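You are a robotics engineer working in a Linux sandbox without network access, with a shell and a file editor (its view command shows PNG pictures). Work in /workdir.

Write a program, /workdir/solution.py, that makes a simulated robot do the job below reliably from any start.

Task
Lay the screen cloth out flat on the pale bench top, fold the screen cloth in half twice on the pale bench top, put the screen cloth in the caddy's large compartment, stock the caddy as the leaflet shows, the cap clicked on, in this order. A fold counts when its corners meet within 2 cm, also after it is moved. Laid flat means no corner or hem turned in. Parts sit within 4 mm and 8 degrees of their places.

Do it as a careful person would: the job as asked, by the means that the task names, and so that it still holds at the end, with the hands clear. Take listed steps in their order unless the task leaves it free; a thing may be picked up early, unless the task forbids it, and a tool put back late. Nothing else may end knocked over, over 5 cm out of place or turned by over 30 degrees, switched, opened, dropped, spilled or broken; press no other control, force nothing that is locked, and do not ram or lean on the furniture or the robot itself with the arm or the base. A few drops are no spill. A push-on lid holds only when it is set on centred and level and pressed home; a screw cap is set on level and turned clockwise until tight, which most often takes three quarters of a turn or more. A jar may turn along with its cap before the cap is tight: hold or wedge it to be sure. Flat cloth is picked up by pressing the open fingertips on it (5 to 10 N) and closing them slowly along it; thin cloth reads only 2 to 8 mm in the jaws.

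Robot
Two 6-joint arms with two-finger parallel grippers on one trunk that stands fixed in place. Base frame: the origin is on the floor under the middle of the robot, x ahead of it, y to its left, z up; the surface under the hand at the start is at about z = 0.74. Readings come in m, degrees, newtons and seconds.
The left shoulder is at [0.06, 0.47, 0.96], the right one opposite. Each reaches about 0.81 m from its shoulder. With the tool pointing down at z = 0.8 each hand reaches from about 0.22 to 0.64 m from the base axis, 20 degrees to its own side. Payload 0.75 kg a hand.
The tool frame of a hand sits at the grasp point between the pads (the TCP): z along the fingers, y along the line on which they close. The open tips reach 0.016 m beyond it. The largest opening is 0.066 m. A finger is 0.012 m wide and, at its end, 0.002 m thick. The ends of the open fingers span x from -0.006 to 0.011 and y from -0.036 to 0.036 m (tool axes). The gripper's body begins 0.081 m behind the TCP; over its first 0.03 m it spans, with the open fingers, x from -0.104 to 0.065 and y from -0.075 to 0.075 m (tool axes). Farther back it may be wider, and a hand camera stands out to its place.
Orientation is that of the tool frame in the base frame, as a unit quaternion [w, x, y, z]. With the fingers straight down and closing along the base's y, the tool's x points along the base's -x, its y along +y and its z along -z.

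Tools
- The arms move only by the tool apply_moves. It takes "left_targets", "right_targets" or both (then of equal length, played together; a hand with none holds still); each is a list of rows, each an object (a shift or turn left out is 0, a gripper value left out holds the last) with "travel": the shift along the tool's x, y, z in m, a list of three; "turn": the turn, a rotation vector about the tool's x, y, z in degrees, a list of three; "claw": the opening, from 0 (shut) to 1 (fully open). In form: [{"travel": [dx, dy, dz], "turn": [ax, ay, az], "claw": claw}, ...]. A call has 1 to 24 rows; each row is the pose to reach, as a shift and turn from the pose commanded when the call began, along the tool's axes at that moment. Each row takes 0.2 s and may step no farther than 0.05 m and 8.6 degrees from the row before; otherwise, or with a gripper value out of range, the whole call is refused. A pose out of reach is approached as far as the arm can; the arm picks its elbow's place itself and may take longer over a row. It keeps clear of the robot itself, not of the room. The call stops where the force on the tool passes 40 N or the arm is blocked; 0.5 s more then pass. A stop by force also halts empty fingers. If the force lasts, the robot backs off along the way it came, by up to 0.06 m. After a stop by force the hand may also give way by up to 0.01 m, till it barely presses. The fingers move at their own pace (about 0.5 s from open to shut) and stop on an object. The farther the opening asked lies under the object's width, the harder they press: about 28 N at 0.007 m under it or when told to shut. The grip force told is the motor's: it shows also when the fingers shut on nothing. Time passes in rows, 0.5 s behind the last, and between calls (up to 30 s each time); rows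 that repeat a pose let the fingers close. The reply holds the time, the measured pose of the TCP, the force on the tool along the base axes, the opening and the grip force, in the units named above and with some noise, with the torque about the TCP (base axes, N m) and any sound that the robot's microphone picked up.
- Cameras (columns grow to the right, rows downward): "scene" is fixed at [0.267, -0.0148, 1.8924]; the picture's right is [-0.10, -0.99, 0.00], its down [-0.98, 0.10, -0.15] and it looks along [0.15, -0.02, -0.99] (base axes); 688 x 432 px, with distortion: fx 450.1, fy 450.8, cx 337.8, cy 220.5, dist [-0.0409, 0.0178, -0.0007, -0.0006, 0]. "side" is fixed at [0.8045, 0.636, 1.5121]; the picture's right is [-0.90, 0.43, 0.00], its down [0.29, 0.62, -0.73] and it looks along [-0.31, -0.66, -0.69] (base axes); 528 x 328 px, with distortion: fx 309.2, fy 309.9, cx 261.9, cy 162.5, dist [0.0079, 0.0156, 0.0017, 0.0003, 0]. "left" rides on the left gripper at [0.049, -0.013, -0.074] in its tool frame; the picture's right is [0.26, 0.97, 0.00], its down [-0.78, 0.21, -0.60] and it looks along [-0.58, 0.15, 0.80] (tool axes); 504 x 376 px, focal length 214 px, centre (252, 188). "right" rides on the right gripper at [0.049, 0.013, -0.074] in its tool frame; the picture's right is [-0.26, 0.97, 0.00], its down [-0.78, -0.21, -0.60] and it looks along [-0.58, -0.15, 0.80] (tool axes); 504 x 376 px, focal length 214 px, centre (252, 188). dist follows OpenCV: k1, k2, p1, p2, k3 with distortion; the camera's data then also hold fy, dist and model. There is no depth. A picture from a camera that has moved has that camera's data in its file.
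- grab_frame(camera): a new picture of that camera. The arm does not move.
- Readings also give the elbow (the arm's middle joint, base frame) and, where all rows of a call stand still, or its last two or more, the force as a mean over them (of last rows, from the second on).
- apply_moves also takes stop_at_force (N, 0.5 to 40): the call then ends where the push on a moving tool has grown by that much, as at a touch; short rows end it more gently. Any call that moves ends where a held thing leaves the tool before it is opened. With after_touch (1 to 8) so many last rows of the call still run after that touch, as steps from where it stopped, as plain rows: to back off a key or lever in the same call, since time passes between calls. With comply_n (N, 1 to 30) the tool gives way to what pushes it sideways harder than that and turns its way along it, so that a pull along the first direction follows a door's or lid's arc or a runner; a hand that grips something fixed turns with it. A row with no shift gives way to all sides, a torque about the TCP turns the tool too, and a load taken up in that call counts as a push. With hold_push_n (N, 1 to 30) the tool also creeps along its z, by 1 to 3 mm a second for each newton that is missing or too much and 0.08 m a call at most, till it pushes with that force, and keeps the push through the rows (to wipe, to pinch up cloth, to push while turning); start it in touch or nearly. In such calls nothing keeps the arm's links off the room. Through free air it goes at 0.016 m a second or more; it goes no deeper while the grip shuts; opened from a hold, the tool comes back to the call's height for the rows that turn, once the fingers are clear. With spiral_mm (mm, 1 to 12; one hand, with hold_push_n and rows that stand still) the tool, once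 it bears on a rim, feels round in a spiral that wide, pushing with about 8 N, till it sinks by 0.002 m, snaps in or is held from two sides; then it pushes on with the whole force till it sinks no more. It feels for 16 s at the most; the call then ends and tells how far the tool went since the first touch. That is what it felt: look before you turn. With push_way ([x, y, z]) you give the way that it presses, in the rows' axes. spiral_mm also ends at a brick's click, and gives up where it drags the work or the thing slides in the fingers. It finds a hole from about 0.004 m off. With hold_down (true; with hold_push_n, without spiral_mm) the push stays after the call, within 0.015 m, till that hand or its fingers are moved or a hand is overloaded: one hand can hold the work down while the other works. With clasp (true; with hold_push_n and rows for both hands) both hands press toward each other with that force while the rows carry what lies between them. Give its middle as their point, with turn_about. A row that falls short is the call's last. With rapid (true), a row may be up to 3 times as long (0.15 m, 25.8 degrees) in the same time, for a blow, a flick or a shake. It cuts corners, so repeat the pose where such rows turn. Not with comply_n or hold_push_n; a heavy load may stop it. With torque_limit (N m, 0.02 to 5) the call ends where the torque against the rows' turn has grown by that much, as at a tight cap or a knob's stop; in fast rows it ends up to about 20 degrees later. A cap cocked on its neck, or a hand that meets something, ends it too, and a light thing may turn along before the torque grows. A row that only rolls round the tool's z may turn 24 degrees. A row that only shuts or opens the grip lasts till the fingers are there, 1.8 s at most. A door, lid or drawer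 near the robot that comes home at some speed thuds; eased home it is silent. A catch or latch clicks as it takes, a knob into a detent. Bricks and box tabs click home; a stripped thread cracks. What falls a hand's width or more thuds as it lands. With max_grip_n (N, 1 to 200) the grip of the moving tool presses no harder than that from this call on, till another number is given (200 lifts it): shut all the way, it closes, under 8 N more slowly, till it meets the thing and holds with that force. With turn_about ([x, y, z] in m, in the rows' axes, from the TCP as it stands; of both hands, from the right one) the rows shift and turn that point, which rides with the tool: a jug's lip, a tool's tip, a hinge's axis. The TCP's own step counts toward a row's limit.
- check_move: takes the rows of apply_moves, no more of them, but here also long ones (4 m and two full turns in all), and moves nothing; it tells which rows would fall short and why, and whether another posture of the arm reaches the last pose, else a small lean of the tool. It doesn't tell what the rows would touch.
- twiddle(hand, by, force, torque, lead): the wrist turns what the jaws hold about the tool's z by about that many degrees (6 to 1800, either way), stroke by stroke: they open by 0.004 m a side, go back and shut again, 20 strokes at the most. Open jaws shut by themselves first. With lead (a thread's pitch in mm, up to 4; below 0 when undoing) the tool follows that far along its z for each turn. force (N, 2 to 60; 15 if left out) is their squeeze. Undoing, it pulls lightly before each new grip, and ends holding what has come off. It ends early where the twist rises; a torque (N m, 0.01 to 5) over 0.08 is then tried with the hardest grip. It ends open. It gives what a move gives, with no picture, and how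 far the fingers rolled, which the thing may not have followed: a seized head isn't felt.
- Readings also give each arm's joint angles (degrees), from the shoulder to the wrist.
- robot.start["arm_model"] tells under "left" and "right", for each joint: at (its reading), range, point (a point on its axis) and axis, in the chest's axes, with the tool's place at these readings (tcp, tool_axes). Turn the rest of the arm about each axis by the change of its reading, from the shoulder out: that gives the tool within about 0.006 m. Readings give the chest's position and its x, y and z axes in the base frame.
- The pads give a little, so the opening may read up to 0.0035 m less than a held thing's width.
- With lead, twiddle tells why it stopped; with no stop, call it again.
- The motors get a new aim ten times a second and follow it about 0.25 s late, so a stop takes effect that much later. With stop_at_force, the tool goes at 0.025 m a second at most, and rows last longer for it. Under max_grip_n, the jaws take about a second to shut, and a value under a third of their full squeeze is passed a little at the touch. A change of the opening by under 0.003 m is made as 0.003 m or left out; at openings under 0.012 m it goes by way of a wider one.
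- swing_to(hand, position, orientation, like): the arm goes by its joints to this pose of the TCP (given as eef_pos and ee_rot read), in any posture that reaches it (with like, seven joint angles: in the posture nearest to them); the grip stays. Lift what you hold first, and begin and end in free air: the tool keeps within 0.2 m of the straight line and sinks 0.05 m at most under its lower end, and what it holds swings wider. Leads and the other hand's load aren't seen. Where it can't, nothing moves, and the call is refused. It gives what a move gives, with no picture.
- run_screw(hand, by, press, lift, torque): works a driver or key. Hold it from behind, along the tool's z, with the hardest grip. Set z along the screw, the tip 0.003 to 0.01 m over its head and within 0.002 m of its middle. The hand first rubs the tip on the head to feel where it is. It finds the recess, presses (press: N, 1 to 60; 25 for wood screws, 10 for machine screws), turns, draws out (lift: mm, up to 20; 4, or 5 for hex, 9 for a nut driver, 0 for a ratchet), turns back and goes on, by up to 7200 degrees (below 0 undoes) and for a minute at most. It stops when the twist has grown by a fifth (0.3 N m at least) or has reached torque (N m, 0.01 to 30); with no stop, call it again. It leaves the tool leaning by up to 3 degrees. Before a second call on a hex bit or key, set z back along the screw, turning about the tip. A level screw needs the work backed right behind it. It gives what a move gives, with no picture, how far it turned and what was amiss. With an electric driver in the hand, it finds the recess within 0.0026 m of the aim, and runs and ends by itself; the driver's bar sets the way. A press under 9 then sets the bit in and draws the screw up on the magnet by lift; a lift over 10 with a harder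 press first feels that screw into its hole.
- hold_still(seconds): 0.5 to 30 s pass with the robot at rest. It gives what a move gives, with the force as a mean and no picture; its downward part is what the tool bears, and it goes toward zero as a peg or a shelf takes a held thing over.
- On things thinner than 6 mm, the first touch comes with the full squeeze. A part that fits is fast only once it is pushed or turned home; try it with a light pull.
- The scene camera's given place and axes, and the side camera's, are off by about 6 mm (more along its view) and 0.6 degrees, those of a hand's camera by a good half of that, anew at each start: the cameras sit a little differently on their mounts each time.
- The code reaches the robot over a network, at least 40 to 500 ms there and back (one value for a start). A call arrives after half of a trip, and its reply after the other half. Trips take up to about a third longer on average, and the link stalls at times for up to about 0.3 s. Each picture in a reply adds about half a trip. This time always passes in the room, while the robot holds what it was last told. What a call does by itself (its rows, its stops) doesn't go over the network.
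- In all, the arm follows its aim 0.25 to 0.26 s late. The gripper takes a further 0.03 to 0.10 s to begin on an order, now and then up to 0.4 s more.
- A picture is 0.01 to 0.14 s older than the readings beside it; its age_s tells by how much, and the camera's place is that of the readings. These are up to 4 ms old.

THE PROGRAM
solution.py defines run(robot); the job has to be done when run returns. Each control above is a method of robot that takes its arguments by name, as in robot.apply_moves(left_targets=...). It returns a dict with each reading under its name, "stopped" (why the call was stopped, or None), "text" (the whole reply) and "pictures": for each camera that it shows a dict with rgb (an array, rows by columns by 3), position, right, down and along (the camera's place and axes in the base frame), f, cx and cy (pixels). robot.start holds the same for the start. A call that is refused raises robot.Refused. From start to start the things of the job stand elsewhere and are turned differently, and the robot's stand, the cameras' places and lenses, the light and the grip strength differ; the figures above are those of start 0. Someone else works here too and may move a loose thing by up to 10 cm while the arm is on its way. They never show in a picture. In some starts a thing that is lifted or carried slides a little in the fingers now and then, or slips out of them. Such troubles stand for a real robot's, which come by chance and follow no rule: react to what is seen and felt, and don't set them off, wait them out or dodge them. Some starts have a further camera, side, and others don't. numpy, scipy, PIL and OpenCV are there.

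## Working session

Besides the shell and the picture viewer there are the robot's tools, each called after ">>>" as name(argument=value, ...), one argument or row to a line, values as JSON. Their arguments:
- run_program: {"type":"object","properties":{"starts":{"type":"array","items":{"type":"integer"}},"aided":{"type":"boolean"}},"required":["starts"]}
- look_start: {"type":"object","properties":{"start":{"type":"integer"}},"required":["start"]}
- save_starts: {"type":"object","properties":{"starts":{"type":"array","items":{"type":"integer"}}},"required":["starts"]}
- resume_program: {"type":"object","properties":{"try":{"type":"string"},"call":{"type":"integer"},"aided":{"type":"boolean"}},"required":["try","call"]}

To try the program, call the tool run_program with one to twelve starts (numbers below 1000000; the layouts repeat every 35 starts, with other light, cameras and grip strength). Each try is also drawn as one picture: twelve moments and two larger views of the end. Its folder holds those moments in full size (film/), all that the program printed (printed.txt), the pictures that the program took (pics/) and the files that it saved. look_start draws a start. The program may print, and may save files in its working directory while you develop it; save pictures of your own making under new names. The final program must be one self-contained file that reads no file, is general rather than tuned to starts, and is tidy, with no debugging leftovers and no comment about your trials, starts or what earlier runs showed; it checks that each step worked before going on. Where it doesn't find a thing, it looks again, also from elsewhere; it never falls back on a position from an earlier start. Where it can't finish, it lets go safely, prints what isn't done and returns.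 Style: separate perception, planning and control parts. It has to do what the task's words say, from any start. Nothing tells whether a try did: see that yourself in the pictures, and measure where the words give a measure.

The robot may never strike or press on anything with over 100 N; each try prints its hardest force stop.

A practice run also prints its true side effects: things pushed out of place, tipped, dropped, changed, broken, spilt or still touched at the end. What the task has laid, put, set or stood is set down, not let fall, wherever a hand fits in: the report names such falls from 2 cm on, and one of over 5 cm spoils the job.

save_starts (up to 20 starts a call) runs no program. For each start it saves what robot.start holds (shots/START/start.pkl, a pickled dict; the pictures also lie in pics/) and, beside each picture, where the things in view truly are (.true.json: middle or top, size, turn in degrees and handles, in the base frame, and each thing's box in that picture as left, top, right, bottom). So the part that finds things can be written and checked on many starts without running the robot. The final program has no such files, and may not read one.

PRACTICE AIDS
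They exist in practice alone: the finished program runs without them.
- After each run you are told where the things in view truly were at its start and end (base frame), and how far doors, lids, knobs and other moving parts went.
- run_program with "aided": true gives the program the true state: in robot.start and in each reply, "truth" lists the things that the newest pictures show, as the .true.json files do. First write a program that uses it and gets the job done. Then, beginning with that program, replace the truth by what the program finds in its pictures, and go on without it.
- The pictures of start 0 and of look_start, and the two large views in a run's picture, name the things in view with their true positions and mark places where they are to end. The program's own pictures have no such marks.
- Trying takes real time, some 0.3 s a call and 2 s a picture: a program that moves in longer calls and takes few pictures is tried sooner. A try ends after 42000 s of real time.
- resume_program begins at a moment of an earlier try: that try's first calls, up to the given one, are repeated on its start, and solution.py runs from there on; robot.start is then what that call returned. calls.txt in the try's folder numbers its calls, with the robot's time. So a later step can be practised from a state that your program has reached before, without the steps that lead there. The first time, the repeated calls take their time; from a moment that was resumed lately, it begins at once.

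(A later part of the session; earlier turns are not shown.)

```bash
cd /workdir; wc -l src/*.py dev/dbg.py dev/t1.py dev/t3.py dev/e19.py; cat src/00_head.py src/10_geometry.py
```

```text
    27 src/00_head.py
   289 src/10_geometry.py
    76 src/20_percept_base.py
   197 src/21_calibration.py
   142 src/22_cloth_view.py
   339 src/23_things_view.py
   142 src/24_bench.py
    84 src/30_plan_base.py
   190 src/31_plan_hands.py
   209 src/32_plan_parts.py
   208 src/33_plan_cloth.py
   262 src/50_control.py
   116 src/51_cloth_skills.py
   217 src/52_part_skills.py
    35 src/60_setup.py
   121 src/62_part_jobs.py
   128 src/63_cloth_jobs.py
    78 dev/dbg.py
    12 dev/t1.py
     5 dev/t3.py
    15 dev/e19.py
  2892 total
"""Spread and fold the screen cloth, put it in the caddy, and stock the caddy.

The file has five parts: geometry, perception, planning, control and the job.
Lengths are in metres, angles in degrees unless a name or a comment says otherwise.
"""
import copy
import itertools
from dataclasses import dataclass, field, replace

import cv2
import numpy as np
from scipy.ndimage import map_coordinates
from scipy.optimize import brentq, least_squares, minimize
from scipy.spatial.distance import cdist
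from scipy.spatial.transform import Rotation

BENCH_Z = 0.74
SIDES = ("left", "right")
UP = np.array([0.0, 0.0, 1.0])


class Trouble(Exception):
    """A step could not be done."""


class Mishap(Trouble):
    """Something went wrong that a fresh look and another try may mend."""


# ======================================================================================
# Geometry: rotations, the arms' kinematics and the cameras
# ======================================================================================

SHOULDER = {"left": np.array([0.06, 0.47, 0.96]), "right": np.array([0.06, -0.47, 0.96])}
MIRROR = {"left": -1.0, "right": 1.0}
UPPER_ARM, FOREARM, HAND = np.array([0.06, 0.0, 0.3]), 0.3, 0.1997
FINGERS_DOWN = np.diag([-1.0, 1.0, -1.0])
FINGERS_AHEAD = np.array([[0.0, 0.0, 1.0], [0.0, 1.0, 0.0], [-1.0, 0.0, 0.0]])
FULL_OPENING = 0.066
TIP = np.array([0.0035, 0.0, 0.0155])          # midway between the fingertips, in tool axes
CAMERA_PLACE = {"left": np.array([0.04858, -0.01287, -0.07434]),
                "right": np.array([0.04885, 0.01200, -0.07430])}
CAMERA_AXES = {"left": np.array([[0.2567, -0.7758, -0.5765], [0.9665, 0.2061, 0.1530], [0.0002, -0.5964, 0.8027]]),
               "right": np.array([[-0.2552, -0.7760, -0.5768], [0.9669, -0.2050, -0.1520], [-0.0003, -0.5965, 0.8026]])}


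def rot_x(angle):
    c, s = np.cos(np.radians(angle)), np.sin(np.radians(angle))
    return np.array([[1, 0, 0], [0, c, -s], [0, s, c]])


def rot_y(angle):
    c, s = np.cos(np.radians(angle)), np.sin(np.radians(angle))
    return np.array([[c, 0, s], [0, 1, 0], [-s, 0, c]])


def rot_z(angle):
    c, s = np.cos(np.radians(angle)), np.sin(np.radians(angle))
    return np.array([[c, -s, 0], [s, c, 0], [0, 0, 1]])


def turn_matrix(vector):
    """The rotation for a rotation vector in radians."""
    return Rotation.from_rotvec(vector).as_matrix()


def turn_vector(matrix):
    """The rotation vector, in radians, of a rotation."""
    return Rotation.from_matrix(matrix).as_rotvec()


def unit(vector):
    vector = np.asarray(vector, float)
    return vector / (np.linalg.norm(vector, axis=-1, keepdims=True) + 1e-12)


def length(vector):
    return np.linalg.norm(vector, axis=-1)


def heading(vector):
    return float(np.degrees(np.arctan2(vector[1], vector[0])))


def direction(angle):
    return np.array([np.cos(np.radians(angle)), np.sin(np.radians(angle))])


def wrap(angle, period=360.0):
    return (angle + period / 2) % period - period / 2


def at_height(points, z):
    places = np.asarray(points, float)[..., :2]
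    return np.concatenate([places, np.full_like(places[..., :1], z)], -1)


def hand_axes(yaw, lean=0.0):
    """Tool axes with the fingers down, leaning towards the heading yaw, and closing across it."""
    return rot_z(yaw) @ rot_y(-lean) @ FINGERS_DOWN


@dataclass
class Pose:
    place: np.ndarray
    axes: np.ndarray

    def point(self, local):
        return self.place + np.asarray(local) @ self.axes.T

    def local(self, point):
        return (np.asarray(point) - self.place) @ self.axes

    def shifted(self, shift):
        return Pose(self.place + shift, self.axes)

    @property
    def tip(self):
        return self.point(TIP)

    @staticmethod
    def with_tip(tip, axes):
        return Pose(np.asarray(tip) - axes @ TIP, axes)


@dataclass
class Solid:
    """An upright prism on the bench: a rectangle, widened all round by a radius."""
    middle: np.ndarray
    top: float
    radius: float = 0.0
    half: tuple = (0.0, 0.0)
    yaw: float = 0.0

    def beside(self, points):
        """The distance of points from the prism as seen from above."""
        off = abs((np.asarray(points)[..., :2] - self.middle[:2]) @ rot_z(self.yaw)[:2, :2]) - self.half
        return length(np.maximum(off, 0)) + np.minimum(off.max(-1), 0) - self.radius

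    def distance(self, points):
        off = np.stack([self.beside(points), points[..., 2] - self.top], -1)
        return length(np.maximum(off, 0)) + np.minimum(off.max(-1), 0)

    def place(self, local):
        return self.middle[:2] + np.asarray(local) @ rot_z(self.yaw)[:2, :2].T

    def hollow(self, floor, wall=0.003):
        """An open box of this size: its floor and its four walls."""
        x, y = np.array(self.half) - wall / 2
        walls = [((x, 0), (0, y)), ((-x, 0), (0, y)), ((0, y), (x, 0)), ((0, -y), (x, 0))]
        return [replace(self, top=floor)] + [Solid(self.place(at), self.top, wall / 2, half, self.yaw) for at, half in walls]

    def border(self, margin, count=40):
        """Points all round the rectangle, widened by a margin."""
        ways = np.array([direction(angle) for angle in np.linspace(0, 360, count, endpoint=False)])
        return self.place(ways / abs(ways).max(1, keepdims=True) * np.add(self.half, margin))

    def corners(self):
        return np.array([at_height(self.place(np.multiply(signs, self.half)), z)
                         for signs in itertools.product((-1, 1), repeat=2) for z in (BENCH_Z, self.top)])


def forward(side, joints):
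    mirror = MIRROR[side]
    axes = rot_z(mirror * joints[0]) @ rot_y(joints[1])
    place = SHOULDER[side] + axes @ UPPER_ARM
    axes = axes @ rot_y(joints[2] - 90)
    place = place + FOREARM * axes[:, 0]
    axes = axes @ rot_x(mirror * joints[3]) @ rot_y(joints[4]) @ rot_x(mirror * joints[5])
    return Pose(place + HAND * axes[:, 0], axes @ FINGERS_AHEAD)


def inverse(side, pose):
    """Joint angles with the elbow up. Out of reach, the arm is stretched towards the pose."""
    wrist = pose.place - HAND * pose.axes[:, 2] - SHOULDER[side]
    upper = length(UPPER_ARM)
    span = np.clip(length(wrist), 0.05, upper + FOREARM - 1e-6)
    kink = np.degrees(np.arctan2(UPPER_ARM[0], UPPER_ARM[2]))
    rise = np.degrees(np.arctan2(wrist[2], length(wrist[:2])))
    at_shoulder = np.degrees(np.arccos((upper ** 2 + span ** 2 - FOREARM ** 2) / (2 * upper * span)))
    at_elbow = np.degrees(np.arccos((upper ** 2 + FOREARM ** 2 - span ** 2) / (2 * upper * FOREARM)))
    azimuth, shoulder, elbow = heading(wrist), 90 - kink - rise - at_shoulder, 180 - at_elbow + kink
    m = (rot_z(azimuth) @ rot_y(shoulder + elbow - 90)).T @ pose.axes @ FINGERS_AHEAD.T
    roll, pitch, twist = np.degrees([np.arctan2(m[1, 0], -m[2, 0]), np.arccos(np.clip(m[0, 0], -1, 1)),
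                                     np.arctan2(m[0, 1], m[0, 2])])
    mirror = MIRROR[side]
    return np.array([mirror * azimuth, shoulder, elbow, mirror * roll, pitch, mirror * twist])


@dataclass
class ArmErrors:
    """How an arm and its camera truly differ from what the motors read."""
    side: str
    values: np.ndarray = field(default_factory=lambda: np.zeros(18))
    SPREAD = np.r_[2.0, 1.0, 1.0, 4.0, 1.5, 3.0, [0.004] * 3, [0.004] * 3, [0.006] * 3, [0.5] * 3]

    def joint_errors(self, joints):
        offsets, flex = self.values[:6].copy(), self.values[15:18]
        offsets[[1, 2, 4]] += flex * gravity_levers(joints) / [0.4, 0.3, 0.2]
        return offsets

    def true_pose(self, joints):
        return forward(self.side, joints + self.joint_errors(joints)).shifted(self.values[6:9])

    def motor_angles(self, pose):
        joints = inverse(self.side, pose.shifted(-self.values[6:9]))
        return joints - self.joint_errors(joints)

    def camera_on_hand(self):
        return Pose(CAMERA_PLACE[self.side] + self.values[9:12],
                    turn_matrix(self.values[12:15]) @ CAMERA_AXES[self.side])

    def camera_pose(self, joints):
        hand, mount = self.true_pose(joints), self.camera_on_hand()
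        return Pose(hand.point(mount.place), hand.axes @ mount.axes)


def gravity_levers(joints):
    """The levers on which the arm's weight acts at the shoulder, the elbow and the wrist."""
    upper = (rot_y(joints[1]) @ UPPER_ARM)[0]
    fore = FOREARM * np.cos(np.radians(joints[1] + joints[2] - 90))
    hand = HAND * np.cos(np.radians(joints[1] + joints[2] + joints[4] - 90))
    return np.array([upper + 0.65 * fore + 0.25 * hand, fore + 0.4 * hand, hand])


class View:
    """A picture with its camera's lens and pose."""

    def __init__(self, picture):
        self.rgb = np.asarray(picture["rgb"])
        u, _, vt = np.linalg.svd(np.array([picture["right"], picture["down"], picture["along"]], float).T)
        self.pose = Pose(np.array(picture["position"], float), u @ vt)
        self.focal = np.array([picture["f"], picture.get("fy", picture["f"])], float)
        self.centre = np.array([picture["cx"], picture["cy"]], float) - 0.5
        self.distortion = np.array(picture.get("dist", np.zeros(5)), float)
        self.hidden = np.zeros(self.rgb.shape[:2], bool)
        self.joints = None
        self.cache = {}

    def without(self, mask):
        """The same picture with more of its pixels hidden."""
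        view = copy.copy(self)
        view.hidden = self.hidden | mask
        view.cache = {key: self.cache[key] for key in ("tints", "distances") if key in self.cache}
        return view

    def unmasked(self):
        view = self.without(False)
        view.hidden = np.zeros_like(self.hidden)
        return view

    def distort(self, xy):
        if not self.distortion.any():
            return xy
        k1, k2, p1, p2, k3 = self.distortion
        x, y = xy[..., 0], xy[..., 1]
        r2 = x * x + y * y
        k = 1 + r2 * (k1 + r2 * (k2 + r2 * k3))
        return np.stack([x * k + 2 * p1 * x * y + p2 * (r2 + 2 * x * x),
                         y * k + p1 * (r2 + 2 * y * y) + 2 * p2 * x * y], -1)

    def project(self, points, pose=None):
        """Pixels of points; what lies behind the camera lands far outside the picture."""
        local = (pose or self.pose).local(points)
        xy = local[..., :2] / np.maximum(local[..., 2:], 1e-3)
        pixels = self.distort(np.clip(xy, -1.8, 1.8)) * self.focal + self.centre
        return np.where(local[..., 2:] > 0.01, pixels, -1e3)

    def rays(self, pixels):
        seen = (np.asarray(pixels, float) - self.centre) / self.focal
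        xy = seen
        for _ in range(6):
            xy = xy + seen - self.distort(xy)
        return np.concatenate([xy, np.ones_like(xy[..., :1])], -1) @ self.pose.axes.T

    def on_plane(self, pixels, z=BENCH_Z):
        rays = self.rays(pixels)
        return self.pose.place + rays * (z - self.pose.place[2]) / rays[..., 2:]

    def inside(self, pixels, margin=0):
        size = np.array(self.rgb.shape[1::-1])
        return ((pixels >= margin) & (pixels <= size - 1 - margin)).all(-1)


class Grid:
    """A map of part of the bench seen from above: rows run along -x, columns along -y."""

    def __init__(self, low, high, cell):
        self.high, self.cell = np.array(high[:2], float), cell
        self.shape = tuple(np.round((self.high - low[:2]) / cell).astype(int) + 1)
        self.xy = self.place(np.stack(np.indices(self.shape), -1))

    def place(self, index):
        return self.high - np.asarray(index) * self.cell

    def index(self, place):
        return (self.high - np.asarray(place)[..., :2]) / self.cell

    def pixels(self, view, z=BENCH_Z, pose=None):
        points = at_height(self.xy, z)
        return view.project(points, pose).astype(np.float32)

    def read(self, layer, places):
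        return sample(layer, self.index(places)[..., ::-1])


def sample(image, pixels):
    """Interpolated values of a one-channel image at (column, row) positions; 0 outside."""
    pixels = np.asarray(pixels, float)
    flat = pixels.reshape(-1, 2)
    values = map_coordinates(image.astype(np.float32, copy=False), [flat[:, 1], flat[:, 0]], order=1)
    return values.reshape(pixels.shape[:-1])


def remap(image, pixels):
    return cv2.remap(image.astype(np.float32, copy=False), pixels, None, cv2.INTER_LINEAR)
```

```bash
cd /workdir; cat src/22_cloth_view.py src/24_bench.py
```

```text
# ======================================================================================
# Perception: the cloth's outline
# ======================================================================================

CLOTH_SIDE = 0.294
CLOTH_Z = BENCH_Z + 0.002


def yellowness(view):
    """How much less blue than the bench top each warm pixel is: 0 on the wood, up to 0.6 on the cloth."""
    if "yellow" not in view.cache:
        tint = tints(view)
        warm = (tint[..., 0] > -0.16) & (tint[..., 0] < 0.24) & (tint[..., 2] > -1.3)
        view.cache["yellow"] = (1 - np.exp(-tint[..., 1])) * warm
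    return view.cache["yellow"]


def cloth_mask(view, grid, z=CLOTH_Z):
    """The cloth on a map. Its sheen makes some folds pale, so the border is set by the yellow next to it."""
    yellow = remap(yellowness(view), grid.pixels(view, z))
    pixel = (view.pose.place[2] - z) / view.focal[0] / grid.cell
    rough = yellow > 0.13
    mask = shrink(rough, 2.2 * pixel) | (rough & (yellow > 0.5 * cv2.dilate(yellow, disc(2.5 * pixel))))
    return grow(shrink(mask, 0.002 / grid.cell), 0.002 / grid.cell), yellow


def polygon_area(points):
    x, y = points.T
    return 0.5 * float(x @ np.roll(y, -1) - y @ np.roll(x, -1))


def resampled(ring, step):
    """Evenly spaced points along a closed line."""
    ring = np.vstack([ring, ring[:1]])
    way = np.r_[0, np.cumsum(length(np.diff(ring, axis=0)))]
    marks = np.linspace(0, way[-1], max(int(way[-1] / step), 8), endpoint=False)
    return np.stack([np.interp(marks, way, ring[:, k]) for k in range(2)], -1)


def crossing(*lines):
    """Where the straight lines through two sets of points meet."""
    normals = np.array([np.linalg.svd(points - points.mean(0))[2][1] for points in lines])
    return np.linalg.lstsq(normals, [normal @ points.mean(0) for normal, points in zip(normals, lines)], rcond=None)[0]


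class Outline:
    """The cloth's outline on the bench, anticlockwise."""
    STEP = 0.002

    def __init__(self, points):
        self.points = resampled(points if polygon_area(points) > 0 else points[::-1], self.STEP)
        self.area = polygon_area(self.points)
        self.share = self.area / CLOTH_SIDE ** 2
        moments = cv2.moments(self.points.astype(np.float32) * 1000)
        self.middle = np.array([moments["m10"], moments["m01"]]) / moments["m00"] / 1000

    def along(self, index, way):
        """The point so far along the outline from the point with that index."""
        return self.points[(index + int(round(way / self.STEP))) % len(self.points)]

    def nearest(self, point):
        return int(length(self.points - point[:2]).argmin())

    def depth(self, points):
        """How far inside the outline each point lies; negative outside."""
        ring = (self.points * 1000).astype(np.float32)
        return np.array([cv2.pointPolygonTest(ring, (float(x), float(y)), True)
                         for x, y in np.atleast_2d(points)[:, :2] * 1000]) / 1000

    def angles(self, span):
        """The inner angle at each point, between the points span before and behind it."""
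        index = np.arange(len(self.points))
        back, ahead = self.along(index, -span) - self.points, self.along(index, span) - self.points
        return np.degrees(np.arctan2(ahead[:, 0] * back[:, 1] - ahead[:, 1] * back[:, 0], (back * ahead).sum(1))) % 360

    def tips(self, span=0.03, widest=135):
        """The indices of the outline's sharp points, sharpest first."""
        angles, reach = self.angles(span), int(span / self.STEP)
        around_each = np.min([np.roll(angles, shift) for shift in range(-reach, reach + 1)], axis=0)
        return sorted(np.flatnonzero((angles <= around_each) & (angles < widest)), key=lambda i: angles[i])

    def outward(self, index, span=0.03):
        """The direction in which the outline points at a tip, or faces on an edge."""
        chord = unit(self.points[index] - self.along(index, -span)) + unit(self.along(index, span) - self.points[index])
        return unit([chord[1], -chord[0]])

    def bulge(self, first, second):
        """How far the outline strays from the straight line between two of its points, on the straighter side."""
        low, high = sorted((first, second))
        along = unit(self.points[high] - self.points[low])
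        off = abs((self.points - self.points[low]) @ [-along[1], along[0]])
        return float(min(off[low:high + 1].max(), np.r_[off[high:], off[:low + 1]].max()))

    def corners(self):
        """The indices of the four points that lie farthest into the corners of the smallest box round the outline."""
        angle = cv2.minAreaRect(self.points.astype(np.float32) * 1000)[2]
        return [int((self.points @ direction(angle + 45 + 90 * k)).argmax()) for k in range(4)]

    def stretch(self, index, first, last):
        """The points from so far to so far along the outline from the point with that index."""
        return self.points[(index + np.arange(int(first / self.STEP), int(last / self.STEP) + 1)) % len(self.points)]

    def full_corner(self, index, near=0.035, far=0.09):
        """Where the straight stretches of outline before and behind a corner would meet."""
        return crossing(self.stretch(index, -far, -near), self.stretch(index, near, far))

    def frame(self):
        """The corners of the four straight lines through the middles of the sides."""
        corners, count = self.corners(), len(self.points)
        spans = [(after - index) % count * self.STEP for index, after in zip(corners, np.roll(corners, -1))]
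        sides = [self.stretch(index, 0.17 * span, 0.83 * span) for index, span in zip(corners, spans)]
        return np.array([crossing(sides[k - 1], sides[k]) for k in range(4)])

    def full_corners(self):
        return np.array([self.full_corner(index) for index in self.corners()])

    def sides(self):
        """The lengths of the sides between those corners, and how far the outline strays from each."""
        corners = self.corners()
        pairs = list(zip(corners, corners[1:] + corners[:1]))
        return np.array([(length(self.points[a] - self.points[b]), self.bulge(a, b)) for a, b in pairs]).T


def lies_flat(cloth):
    """Whether the outline is that of the whole square, with all its corners and hems out."""
    corners = cloth.full_corners()
    return (cloth.share > 0.93 and length(corners - np.roll(corners, 1, 0)).min() > CLOTH_SIDE - 0.017
            and cloth.depth(corners).min() > -0.0085 and cloth.sides()[1].max() < 0.012)


def see_cloth(view, floor_at, z=CLOTH_Z):
    """The outline of the largest yellow patch on the bench, or None."""
    grid = Grid(np.array([0.1, -0.75]), np.array([0.9, 0.65]), 0.001)
    mask, yellow = cloth_mask(view, grid, z)
    patches = [patch for patch in blobs(mask, smallest=6000)
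               if np.percentile(yellow[patch], 90) > 0.25 and (floor_at(grid.xy[patch]) > 0).mean() > 0.6]
    if not patches:
        return None
    ring = max(cv2.findContours(patches[0].astype(np.uint8), cv2.RETR_EXTERNAL, cv2.CHAIN_APPROX_NONE)[0], key=len)
    return Outline(grid.place(ring[:, 0, ::-1].astype(float)))


# ======================================================================================
# Perception: the caddy's sockets, and what is known of the bench
# ======================================================================================

BENCH_WIDTH, WIDTH_IN_USE = 1.24, 1.06      # leads lie along the right end
LINING = 0.004                    # the floors of the tray and the caddy lie this high above the bench
TRAY = Solid(np.zeros(2), BENCH_Z + 0.018, half=(0.04, 0.125))
CADDY = Solid(np.zeros(2), BENCH_Z + 0.036, half=(0.14, 0.106))
COMPARTMENT = Solid(np.array([-0.036, 0.0]), BENCH_Z + LINING, half=(0.1, 0.101))
SOCKETS = {     # from left to right as the leaflet has them: place in the caddy, height and middle radius of the rim
    BOTTLE: ((0.103, 0.0762), 0.0357, 0.021), BRUSH: ((0.103, 0.0282), 0.0357, 0.0103),
    TUBE: ((0.103, -0.0148), 0.0357, 0.0155), BULB: ((0.103, -0.072), 0.0252, 0.0175)}
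TRUNK = [Solid(np.zeros(2), 0.843, half=(0.16, 0.284)), Solid(np.zeros(2), 0.808, half=(0.189, 0.5)),
         *(Solid(SHOULDER[side][:2], 0.885, 0.121) for side in SIDES)]      # what the arms keep clear of by themselves
COLLAR = 0.103                    # the height on the bottle of the collar over which the cap goes
CAP_SEAT = 0.0925                 # the height on the bottle of the cap's lower edge when it is on


def rim_points(caddy, part, wider=0.0):
    place, height, radius = SOCKETS[part]
    circle = np.array([direction(angle) for angle in range(0, 360, 8)])
    return at_height(caddy.place(place) + (radius + wider) * circle, BENCH_Z + height)


def rim_in_view(view, caddy, part):
    """Which points of a socket's rim the picture shows."""
    pixels = view.project(rim_points(caddy, part))
    return view.inside(pixels, 3) & (sample(view.hidden, pixels) == 0)


def fit_sockets(view, caddy, part, empty):
    """The caddy moved to where the empty sockets' rims shine, one of them best; and how clearly that one shows."""
    shade = np.log(blur(view.rgb.mean(2), 0.6) + 4)
    moved = lambda x: replace(caddy, middle=caddy.middle + x)

    def shine(box, which):
        hole, inner, outer, beside = (sample(shade, view.project(rim_points(box, which, wider)))
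                                      for wider in (-0.0022, -0.0008, 0.0008, 0.0022))
        steps = (inner - hole).clip(-0.1, 0.3) + (outer - beside).clip(-0.1, 0.3)
        return (steps * rim_in_view(view, box, which)).mean()

    everywhere = itertools.product(np.arange(-0.015, 0.0151, 0.0015), repeat=2)
    rough = max(everywhere, key=lambda x: sum(shine(moved(x), which) for which in empty))
    best = moved(climb(lambda x: shine(moved(x), part), rough, [0.001, 0.001]))
    return best, shine(best, part)


class Bench:
    """What is known of the bench top and the things on it."""

    def __init__(self, scene):
        self.corner = find_bench_corner(scene)
        self.tray = self.caddy = self.cloth = None
        self.loose, self.seated = {}, []
        self.failed = {part: [] for part in PARTS}          # the ways to handle each part that have not worked
        self.update(scene)
        if self.caddy is None or self.tray is None:
            raise Trouble("the caddy and the tray are not both in view")

    def place(self, back, right):
        """The point so far behind the bench's front edge and so far from its left edge."""
        return self.corner + [back, -right]

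    def floor_at(self, places):
        """The height on which a part would rest; 0 off the part of the bench that is in use."""
        places = np.asarray(places)[..., :2]
        in_use = (abs(places - self.place(0.23, WIDTH_IN_USE / 2)) < [0.23, WIDTH_IN_USE / 2]).all(-1)
        lined = sum(box.beside(places) < 0 for box in (self.tray, self.caddy) if box)
        return in_use * (BENCH_Z + LINING * lined)

    def seat(self, part):
        """The part in its place in the caddy."""
        foot = at_height(self.caddy.place(SOCKETS[BOTTLE if part is CAP else part][0]), BENCH_Z + LINING)
        return Sighting(part, foot + (part is CAP) * CAP_SEAT * UP, UP)

    def without_seated(self, view, but=None):
        for part in self.seated:
            view = view if part is but else hide(view, self.seat(part), margin=4)
        return view

    def in_seat(self, view, part):
        """The part, if a picture from close by shows it in its place."""
        seat = self.seat(part)
        seen = fit_seated(self.without_seated(view, but=part) if part is not CAP else view, seat, CADDY.top)
        log('in_seat', part.name, mm(seen.middle - seat.middle), 'tilt %.1f score %.2f' % (seen.tilt, seen.score), true_part(RIG[0], part))  #D
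        shot(view, 'seat', seen.pieces())  #D
        return seen if seen.score > 0.42 and length(seen.middle - seat.middle) < 0.007 and seen.tilt < 7 else None

    def work_area(self, margin=0.0):
        """The part of the bench that the work on the cloth needs."""
        return Solid(self.place(0.25, 0.68), 0, margin, (0.3, 0.34))

    def in_the_way(self):
        """The loose parts that stand in the work area or by the cloth."""
        near_cloth = lambda sighting: self.cloth is not None and self.cloth.depth(sighting.balls()).max() > -0.045
        return [part for part, sighting in self.loose.items() if (part is not BRUSH or not self.tray.beside(sighting.foot) < 0)
                and (self.work_area().beside(sighting.middle) < 0 or near_cloth(sighting))]

    def note_caddy(self, caddy):
        self.caddy = replace(caddy, yaw=wrap(caddy.yaw, 180))

    def update(self, scene):
        """Take in a picture of the scene camera. The slim brush is too faint in it, but its ring is on the tray."""
        tray, caddy = find_box(scene, TRAY, "tray", self.floor_at), find_box(scene, CADDY, "grey", self.floor_at)
        if caddy and (not self.caddy or length(caddy.middle - self.caddy.middle) > 0.012):
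            self.note_caddy(caddy)
        if tray and (not self.tray or length(tray.middle - self.tray.middle) > 0.012):
            if not self.tray or BRUSH in self.loose and length(self.loose[BRUSH].foot[:2] - self.tray.middle) < 0.02:
                self.loose[BRUSH] = resting(BRUSH, tray.middle, BENCH_Z + LINING)
            self.tray = tray
        self.cloth = see_cloth(scene, self.floor_at)
        wanted = [part for part in PARTS if part is not BRUSH and part not in self.seated]
        self.loose.update(find_parts(self.without_seated(scene), self.floor_at, wanted, self.loose, least=0.2))

    def update_from_hand(self, view, part):
        """Look for a part in a picture of a hand's camera."""
        wanted = [other for other in ([BOTTLE] if part is CAP else []) + [part] if other not in self.seated]
        found = find_parts(self.without_seated(view), self.floor_at, wanted, self.loose, least=0.33)
        for q, f in found.items(): log('hand sees', q.name, mm(f.foot), 'tilt %.0f col %.2f crisp %.2f' % (f.tilt, f.score, crispness(view, f, 2)), true_part(RIG[0], q))  #D
        self.loose.update(found)
        return found.get(part)

    def fixtures(self):
        """The robot's trunk, the leaflet that leans away at the back, the wall on the right, and the leads."""
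        back = [Solid(self.place(depth + 0.3, BENCH_WIDTH / 2), BENCH_Z + top, half=(0.3, BENCH_WIDTH / 2))
                for depth, top in ((0.475, 0.07), (0.51, 0.15), (0.55, 0.3))]
        return TRUNK + back + [Solid(self.place(0.3, BENCH_WIDTH + 0.3), 2.0, half=(1.0, 0.3)),
                               Solid(self.place(0.45, 1.15), BENCH_Z + 0.012, half=(0.21, 0.07))]

    def caddy_solids(self):
        caddy = self.caddy
        return caddy.hollow(BENCH_Z + LINING) + [Solid(caddy.place((0.0655, 0)), caddy.top, 0.0015, (0, caddy.half[1]), caddy.yaw)] + [
            Solid(caddy.place(place), BENCH_Z + height, radius + 0.001) for place, height, radius in SOCKETS.values()]

    def standing(self, without=()):
        sightings = [sighting for sighting in (*self.loose.values(), *map(self.seat, self.seated)) if sighting.part not in without]
        return [solid for sighting in sightings for solid in sighting.solids()]

    def solids(self, without=()):
        return self.fixtures() + self.tray.hollow(BENCH_Z + LINING) + self.caddy_solids() + self.standing(without)
```

```bash
cd /workdir; cat src/30_plan_base.py src/31_plan_hands.py
```

```text
# ======================================================================================
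# Planning: reach, room and ways through free air
# ======================================================================================

JOINT_LIMITS = np.array([[-165, 165], [-98, 67.5], [20, 170], [-120, 120], [12, 120], [-168, 168]])
SAFE_Z = BENCH_Z + 0.16           # empty fingertips at this height pass over all that stands near


def reach_left(errors, pose):
    """How many degrees the tightest joint has to spare at a pose; negative out of reach."""
    joints = errors.motor_angles(pose)
    return float(min((joints - JOINT_LIMITS[:, 0]).min(), (JOINT_LIMITS[:, 1] - joints).min()))


def ball_box(low, high, radius):
    """Balls (x, y, z, radius) that fill a box."""
    ticks = [np.linspace(a + radius, b - radius, int(np.ceil((b - a) / radius / 1.3))) for a, b in zip(low, high)]
    return np.array([[*centre, radius * 1.1] for centre in itertools.product(*ticks)])


HAND_BALLS = np.vstack([ball_box([-0.042, -0.075, -0.125], [0.042, 0.075, -0.081], 0.02),
                        ball_box([-0.04, -0.04, -0.2], [0.04, 0.04, -0.125], 0.035),
                        ball_box([-0.116, -0.026, -0.145], [-0.04, 0.026, -0.085], 0.025),
                        ball_box([0.03, -0.03, -0.11], [0.068, 0.03, -0.066], 0.018), [[0, 0, -HAND, 0.042]]])


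def hand_balls(pose, opening):
    """The hand as balls (x, y, z, radius) in the base frame. The fingers taper towards their tips."""
    rise = np.array([0.002, 0.008, 0.015, 0.024, 0.035, 0.048, 0.063, 0.08])
    radius = 0.002 + 0.19 * rise
    fingers = [np.c_[TIP[0] + edge * 0.004 + 0 * rise, sign * (opening / 2 + radius), TIP[2] - rise, radius]
               for sign in (-1, 1) for edge in (-1, 1)]
    balls = np.vstack([*fingers, HAND_BALLS])
    return np.c_[pose.point(balls[:, :3]), balls[:, 3]]


def arm_balls(side, pose, opening=FULL_OPENING):
    joints, wrist = inverse(side, pose), pose.place - HAND * pose.axes[:, 2]
    elbow = SHOULDER[side] + rot_z(MIRROR[side] * joints[0]) @ rot_y(joints[1]) @ UPPER_ARM
    return np.vstack([hand_balls(pose, opening), np.c_[np.linspace(wrist, elbow, 7), np.full(7, 0.042)]])


def arms_apart(poses):
    left, right = (arm_balls(side, poses[side]) for side in SIDES)
    return float((cdist(left[:, :3], right[:, :3]) - left[:, 3:] - right[:, 3]).min())


def clearance(balls, solids):
    """The least distance between the balls and the solids, as far as it is under 0.03."""
    low, high = (balls[:, :3] - balls[:, 3:]).min(0), (balls[:, :3] + balls[:, 3:]).max(0)
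    middle, extent = (low + high)[:2] / 2, length(high[:2] - low[:2]) / 2
    near = [solid for solid in solids if solid.top > low[2] - 0.03
            and np.hypot(*(solid.middle[:2] - middle)) < extent + np.hypot(*solid.half) + solid.radius + 0.03]
    return min([float((solid.distance(balls[:, :3]) - balls[:, 3]).min()) for solid in near], default=0.03)


def polar_pose(side, azimuth, reach, z, lean=0.0, twist=0.0):
    """A pose at an azimuth (towards the robot's middle) and a reach from the shoulder."""
    yaw = MIRROR[side] * azimuth
    return Pose(at_height(SHOULDER[side][:2] + reach * direction(yaw), z),
                hand_axes(yaw, lean) @ rot_z(-MIRROR[side] * twist))


def stowed(side):
    """Over the robot's own base, where the hand hides nothing of the bench."""
    return polar_pose(side, 88, 0.24, 1.04)


def paths_apart(paths):
    """The least distance between the arms as they follow their paths row by row."""
    count = max(len(path) for path in paths.values())
    return min(arms_apart({side: path[min(row, len(path) - 1)] for side, path in paths.items()}) for row in range(count))


def transit(starts, goals, speed):
    """Paths that take the hands to their goals, one waiting for the other where they would meet."""
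    paths = {side: around(side, starts[side], goals[side], speed) if side in goals else [starts[side]] for side in SIDES}
    options = [paths] + [{**paths, side: [starts[side]] * wait + paths[side]} for wait in (4, 8, 16, 32) for side in goals]
    for option in options:
        if paths_apart(option) > 0.015:
            return {side: option[side] for side in goals}
    return None


# ======================================================================================
# Planning: pinches, and ways for one or two hands that hold the cloth
# ======================================================================================

PINCH_OPENING = 0.035
ROW_STEP = 0.03
WRIST_REACH = 0.592


def lean_to_reach(side, tips, hand=HAND + TIP[2], reach=WRIST_REACH):
    """How far the fingers must lean away from the shoulder to bring their tips to these points; 180 out of reach."""
    way = np.asarray(tips) - SHOULDER[side]
    share = (length(way) ** 2 + hand ** 2 - reach ** 2) / (2 * hand * length(way))
    lean = np.degrees(np.arctan2(way[..., 2], length(way[..., :2])) + np.arcsin(np.clip(share, -1, 1)))
    return np.where(share < 0.99, lean, 180.0)


def reaching(errors, tip, yaw, tilt=0.0):
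    """A pose with the fingers tilted towards the heading yaw, and leaning outwards no more than they must; or None."""
    radial = rot_z(heading(tip - SHOULDER[errors.side]))
    axes = radial.T @ hand_axes(yaw, tilt)
    out, across, up = axes[:, 2] * (HAND + TIP[2])
    least = lean_to_reach(errors.side, tip, np.hypot(out, up), np.sqrt(WRIST_REACH ** 2 - across ** 2))
    for lean in np.arange(max(least - np.degrees(np.arctan2(out, -up)), 0), 95, 2.0):
        pose = Pose.with_tip(tip, radial @ rot_y(-lean) @ axes)
        if reach_left(errors, pose) > 1.5:
            return pose
    return None


def level_tilt(side, tip, yaw):
    """The least tilt with which level fingertips reach a point; 0 if there is none."""
    tilts = np.array(sorted(range(-32, 42, 2), key=abs))
    wrists = [Pose.with_tip(tip, hand_axes(yaw, tilt)).point([0, 0, -HAND]) for tilt in tilts]
    return float(tilts[np.argmax(length(np.array(wrists) - SHOULDER[side]) < WRIST_REACH)])


def filled_in(keys, turning=6.0):
    """Rows from key to key; a key is x, y, z, a heading, and anything else that changes evenly."""
    keys = np.array(keys, float)
    counts = np.maximum(length(np.diff(keys[:, :3], axis=0)) / ROW_STEP, abs(np.diff(keys[:, 3])) / turning).astype(int) + 1
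    return np.vstack([np.linspace(a, b, count + 1)[1:] for a, b, count in zip(keys, keys[1:], counts)])


def hand_path(errors, rows):
    """Poses for rows of x, y, z, yaw and tilt; None if one is out of reach."""
    path = []
    for row in rows:
        path.append(reaching(errors, np.array(row[:3]), *row[3:]))
        if path[-1] is None:
            return None
    return path


def bar_tip(side, key):
    """Where a hand's tips are for a key of the bar: the middle, heading and length of the line from left to right."""
    return np.r_[key[:2] + MIRROR[side] * key[4] / 2 * direction(key[3]), key[2]]


def bar_paths(errors, keys, twists):
    """Poses of both hands for keys of the bar. Near the bench the fingertips are level, where they can be."""
    paths = {}
    tilts = [[level_tilt(side, bar_tip(side, key), key[3] + twists[side]) * (key[2] < BENCH_Z + 0.05) for side in SIDES]
             for key in np.array(keys)]
    rows = filled_in(np.c_[keys, tilts])
    for i, side in enumerate(SIDES):
        paths[side] = hand_path(errors[side], [[*bar_tip(side, row), row[3] + twists[side], row[5 + i]] for row in rows])
        if paths[side] is None:
            return None
    return paths


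def paths_clear(paths, solids, margin=0.003):
    """Whether there are paths, and hands with shut fingers keep clear of each other and of the solids on them."""
    if paths is None or None in paths.values():
        return False
    some = {side: path[::-2] for side, path in paths.items()}
    return (all(clearance(hand_balls(pose, 0.004), solids) > margin for path in some.values() for pose in path)
            and (len(some) == 1 or paths_apart(some) > 0.008))


@dataclass
class Spot:
    """A place on the cloth to pinch. The fingers raise a ridge with this heading, give or take the slack."""
    place: np.ndarray
    ridge: float
    slack: float = 30.0
    opening: float = PINCH_OPENING


@dataclass
class Pinch:
    """A way to pinch a spot with both fingertips on the bench."""
    place: np.ndarray
    yaw: float
    tilt: float
    opening: float
    cost: float = 0.0

    def above(self, height):
        """The pose with the fingertips' lowest edge so high over the bench."""
        lowest = 0.005 * abs(np.sin(np.radians(self.tilt)))
        return Pose.with_tip(at_height(self.place, BENCH_Z + height + lowest), hand_axes(self.yaw, self.tilt))

    def key(self, height):
        return [*self.place, BENCH_Z + height, self.yaw, self.tilt]

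    def hovering(self, errors):
        return reaching(errors, at_height(self.place, SAFE_Z), self.yaw, self.tilt)

    def possible(self, errors, solids):
        return (all(reach_left(errors, self.above(height)) > 1 for height in (-0.004, 0.035))
                and self.hovering(errors) is not None
                and all(clearance(hand_balls(self.above(height), self.opening + 0.004), solids) > 0.003
                        for height in (0, 0.03, 0.07)))


def pinches(errors, spot, solids):
    """The ways for one hand to pinch a spot, best first."""
    found, radial = [], heading(spot.place - SHOULDER[errors.side][:2])
    if lean_to_reach(errors.side, at_height(spot.place, BENCH_Z)) > 42:
        return found
    for flip, off in itertools.product((0, 180), np.arange(-90, 90, 15.0)):
        yaw = radial + wrap(spot.ridge + flip + off - radial)
        least = level_tilt(errors.side, at_height(spot.place, BENCH_Z), yaw)
        for tilt in (least, least + np.copysign(12, least)) if abs(off) <= spot.slack else ():
            option = Pinch(spot.place, yaw, tilt, spot.opening, (off / 40) ** 2 + (tilt / 35) ** 2 + ((yaw - radial) / 200) ** 2)
            if abs(tilt) < 42 and option.possible(errors, solids):
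                found.append(option)
                break
    return sorted(found, key=lambda option: option.cost)


def both_fit(errors, grips):
    """Whether the hands can come to their pinches together."""
    over = {side: grip.hovering(errors[side]) for side, grip in grips.items()}
    return (min(arms_apart(over), arms_apart({side: grip.above(0) for side, grip in grips.items()})) > 0.016
            and transit({side: stowed(side) for side in SIDES}, over, 0.25) is not None)


def pinch_pairs(errors, spots, solids):
    """The ways to pinch two spots, the first with the left hand, best first."""
    left = pinches(errors["left"], spots[0], solids)
    right = pinches(errors["right"], spots[1], solids) if left else []
    for pair in sorted(itertools.product(left, right), key=lambda pair: pair[0].cost + pair[1].cost):
        if both_fit(errors, dict(zip(SIDES, pair))):
            yield dict(zip(SIDES, pair))


def bar_between(grips, height=0.0):
    """The key of the bar between two pinches, and each hand's yaw against it."""
    left, right = (grips[side].place for side in SIDES)
    way = -90 + wrap(heading(right - left) + 90)
    return np.r_[(left + right) / 2, BENCH_Z + height, way, length(right - left)], {side: grips[side].yaw - way for side in SIDES}


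def trail(hang, end=0.008):
    """Ways back from the end, and heights, along which a hanging cloth first grazes the bench and is then paid out."""
    return np.array([(hang + 0.04, hang + 0.012), (hang - 0.025, hang - 0.02), (0.42 * hang, max(0.55 * hang, end + 0.03)), (0.0, end)])


def trail_keys(end, way, hang, *rest, last=0.008):
    """Keys that lay a hanging cloth down behind fingertips that travel towards the heading way."""
    return np.array([[*(end - back * direction(way)), BENCH_Z + height, *rest] for back, height in trail(hang, last)])


def room_at(bench, places):
    """How far places on the bench are from its edges and from the things on it."""
    solids = [bench.tray, bench.caddy, *bench.standing()]
    return np.min([solid.beside(places) - 0.06 * (solid.top > CARRY_Z) for solid in solids]
                  + [places[..., 0] - bench.corner[0] + 0.005, bench.corner[0] + 0.46 - places[..., 0]], axis=0)


def lay_sites(bench, sides, gap, hang, ways, shape):
    """Costs, ends and headings for laying the cloth down, best first. The shape is its outline about the end: (ahead, left)."""
    grid = Grid(bench.place(0.02, 0.84), bench.place(0.42, 0.26), 0.0125)
    ends, sites = grid.xy.reshape(-1, 2), []
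    outline = resampled(np.array(shape), 0.03)
    for way, cost in ways.items():
        room = room_at(bench, ends[:, None] + outline @ rot_z(way)[:2, :2].T).min(1)
        cost = cost + (np.maximum(0.022 - room, 0) / 0.012) ** 2
        for side, (back, height) in itertools.product(sides, trail(hang)[[0, 3]]):
            tips = ends - back * direction(way) + [0, -MIRROR[side] * gap / 2] @ rot_z(wrap(way, 180))[:2, :2].T
            lean = np.maximum(lean_to_reach(side, at_height(tips, BENCH_Z + height)), 0)
            cost = cost + (lean / (25 if back == 0 else 60)) ** 2 + 50 * (lean > (42 if back == 0 else 90))
            cost = cost + (np.maximum(tips[:, 0] - bench.corner[0] - 0.44, 0) / 0.01) ** 2 + (np.maximum(0.23 - tips[:, 0], 0) / 0.02) ** 2
        sites += [(cost[i], ends[i], way) for i in np.argsort(cost)[:40:5]]
    return sorted(sites, key=lambda site: site[0])
```

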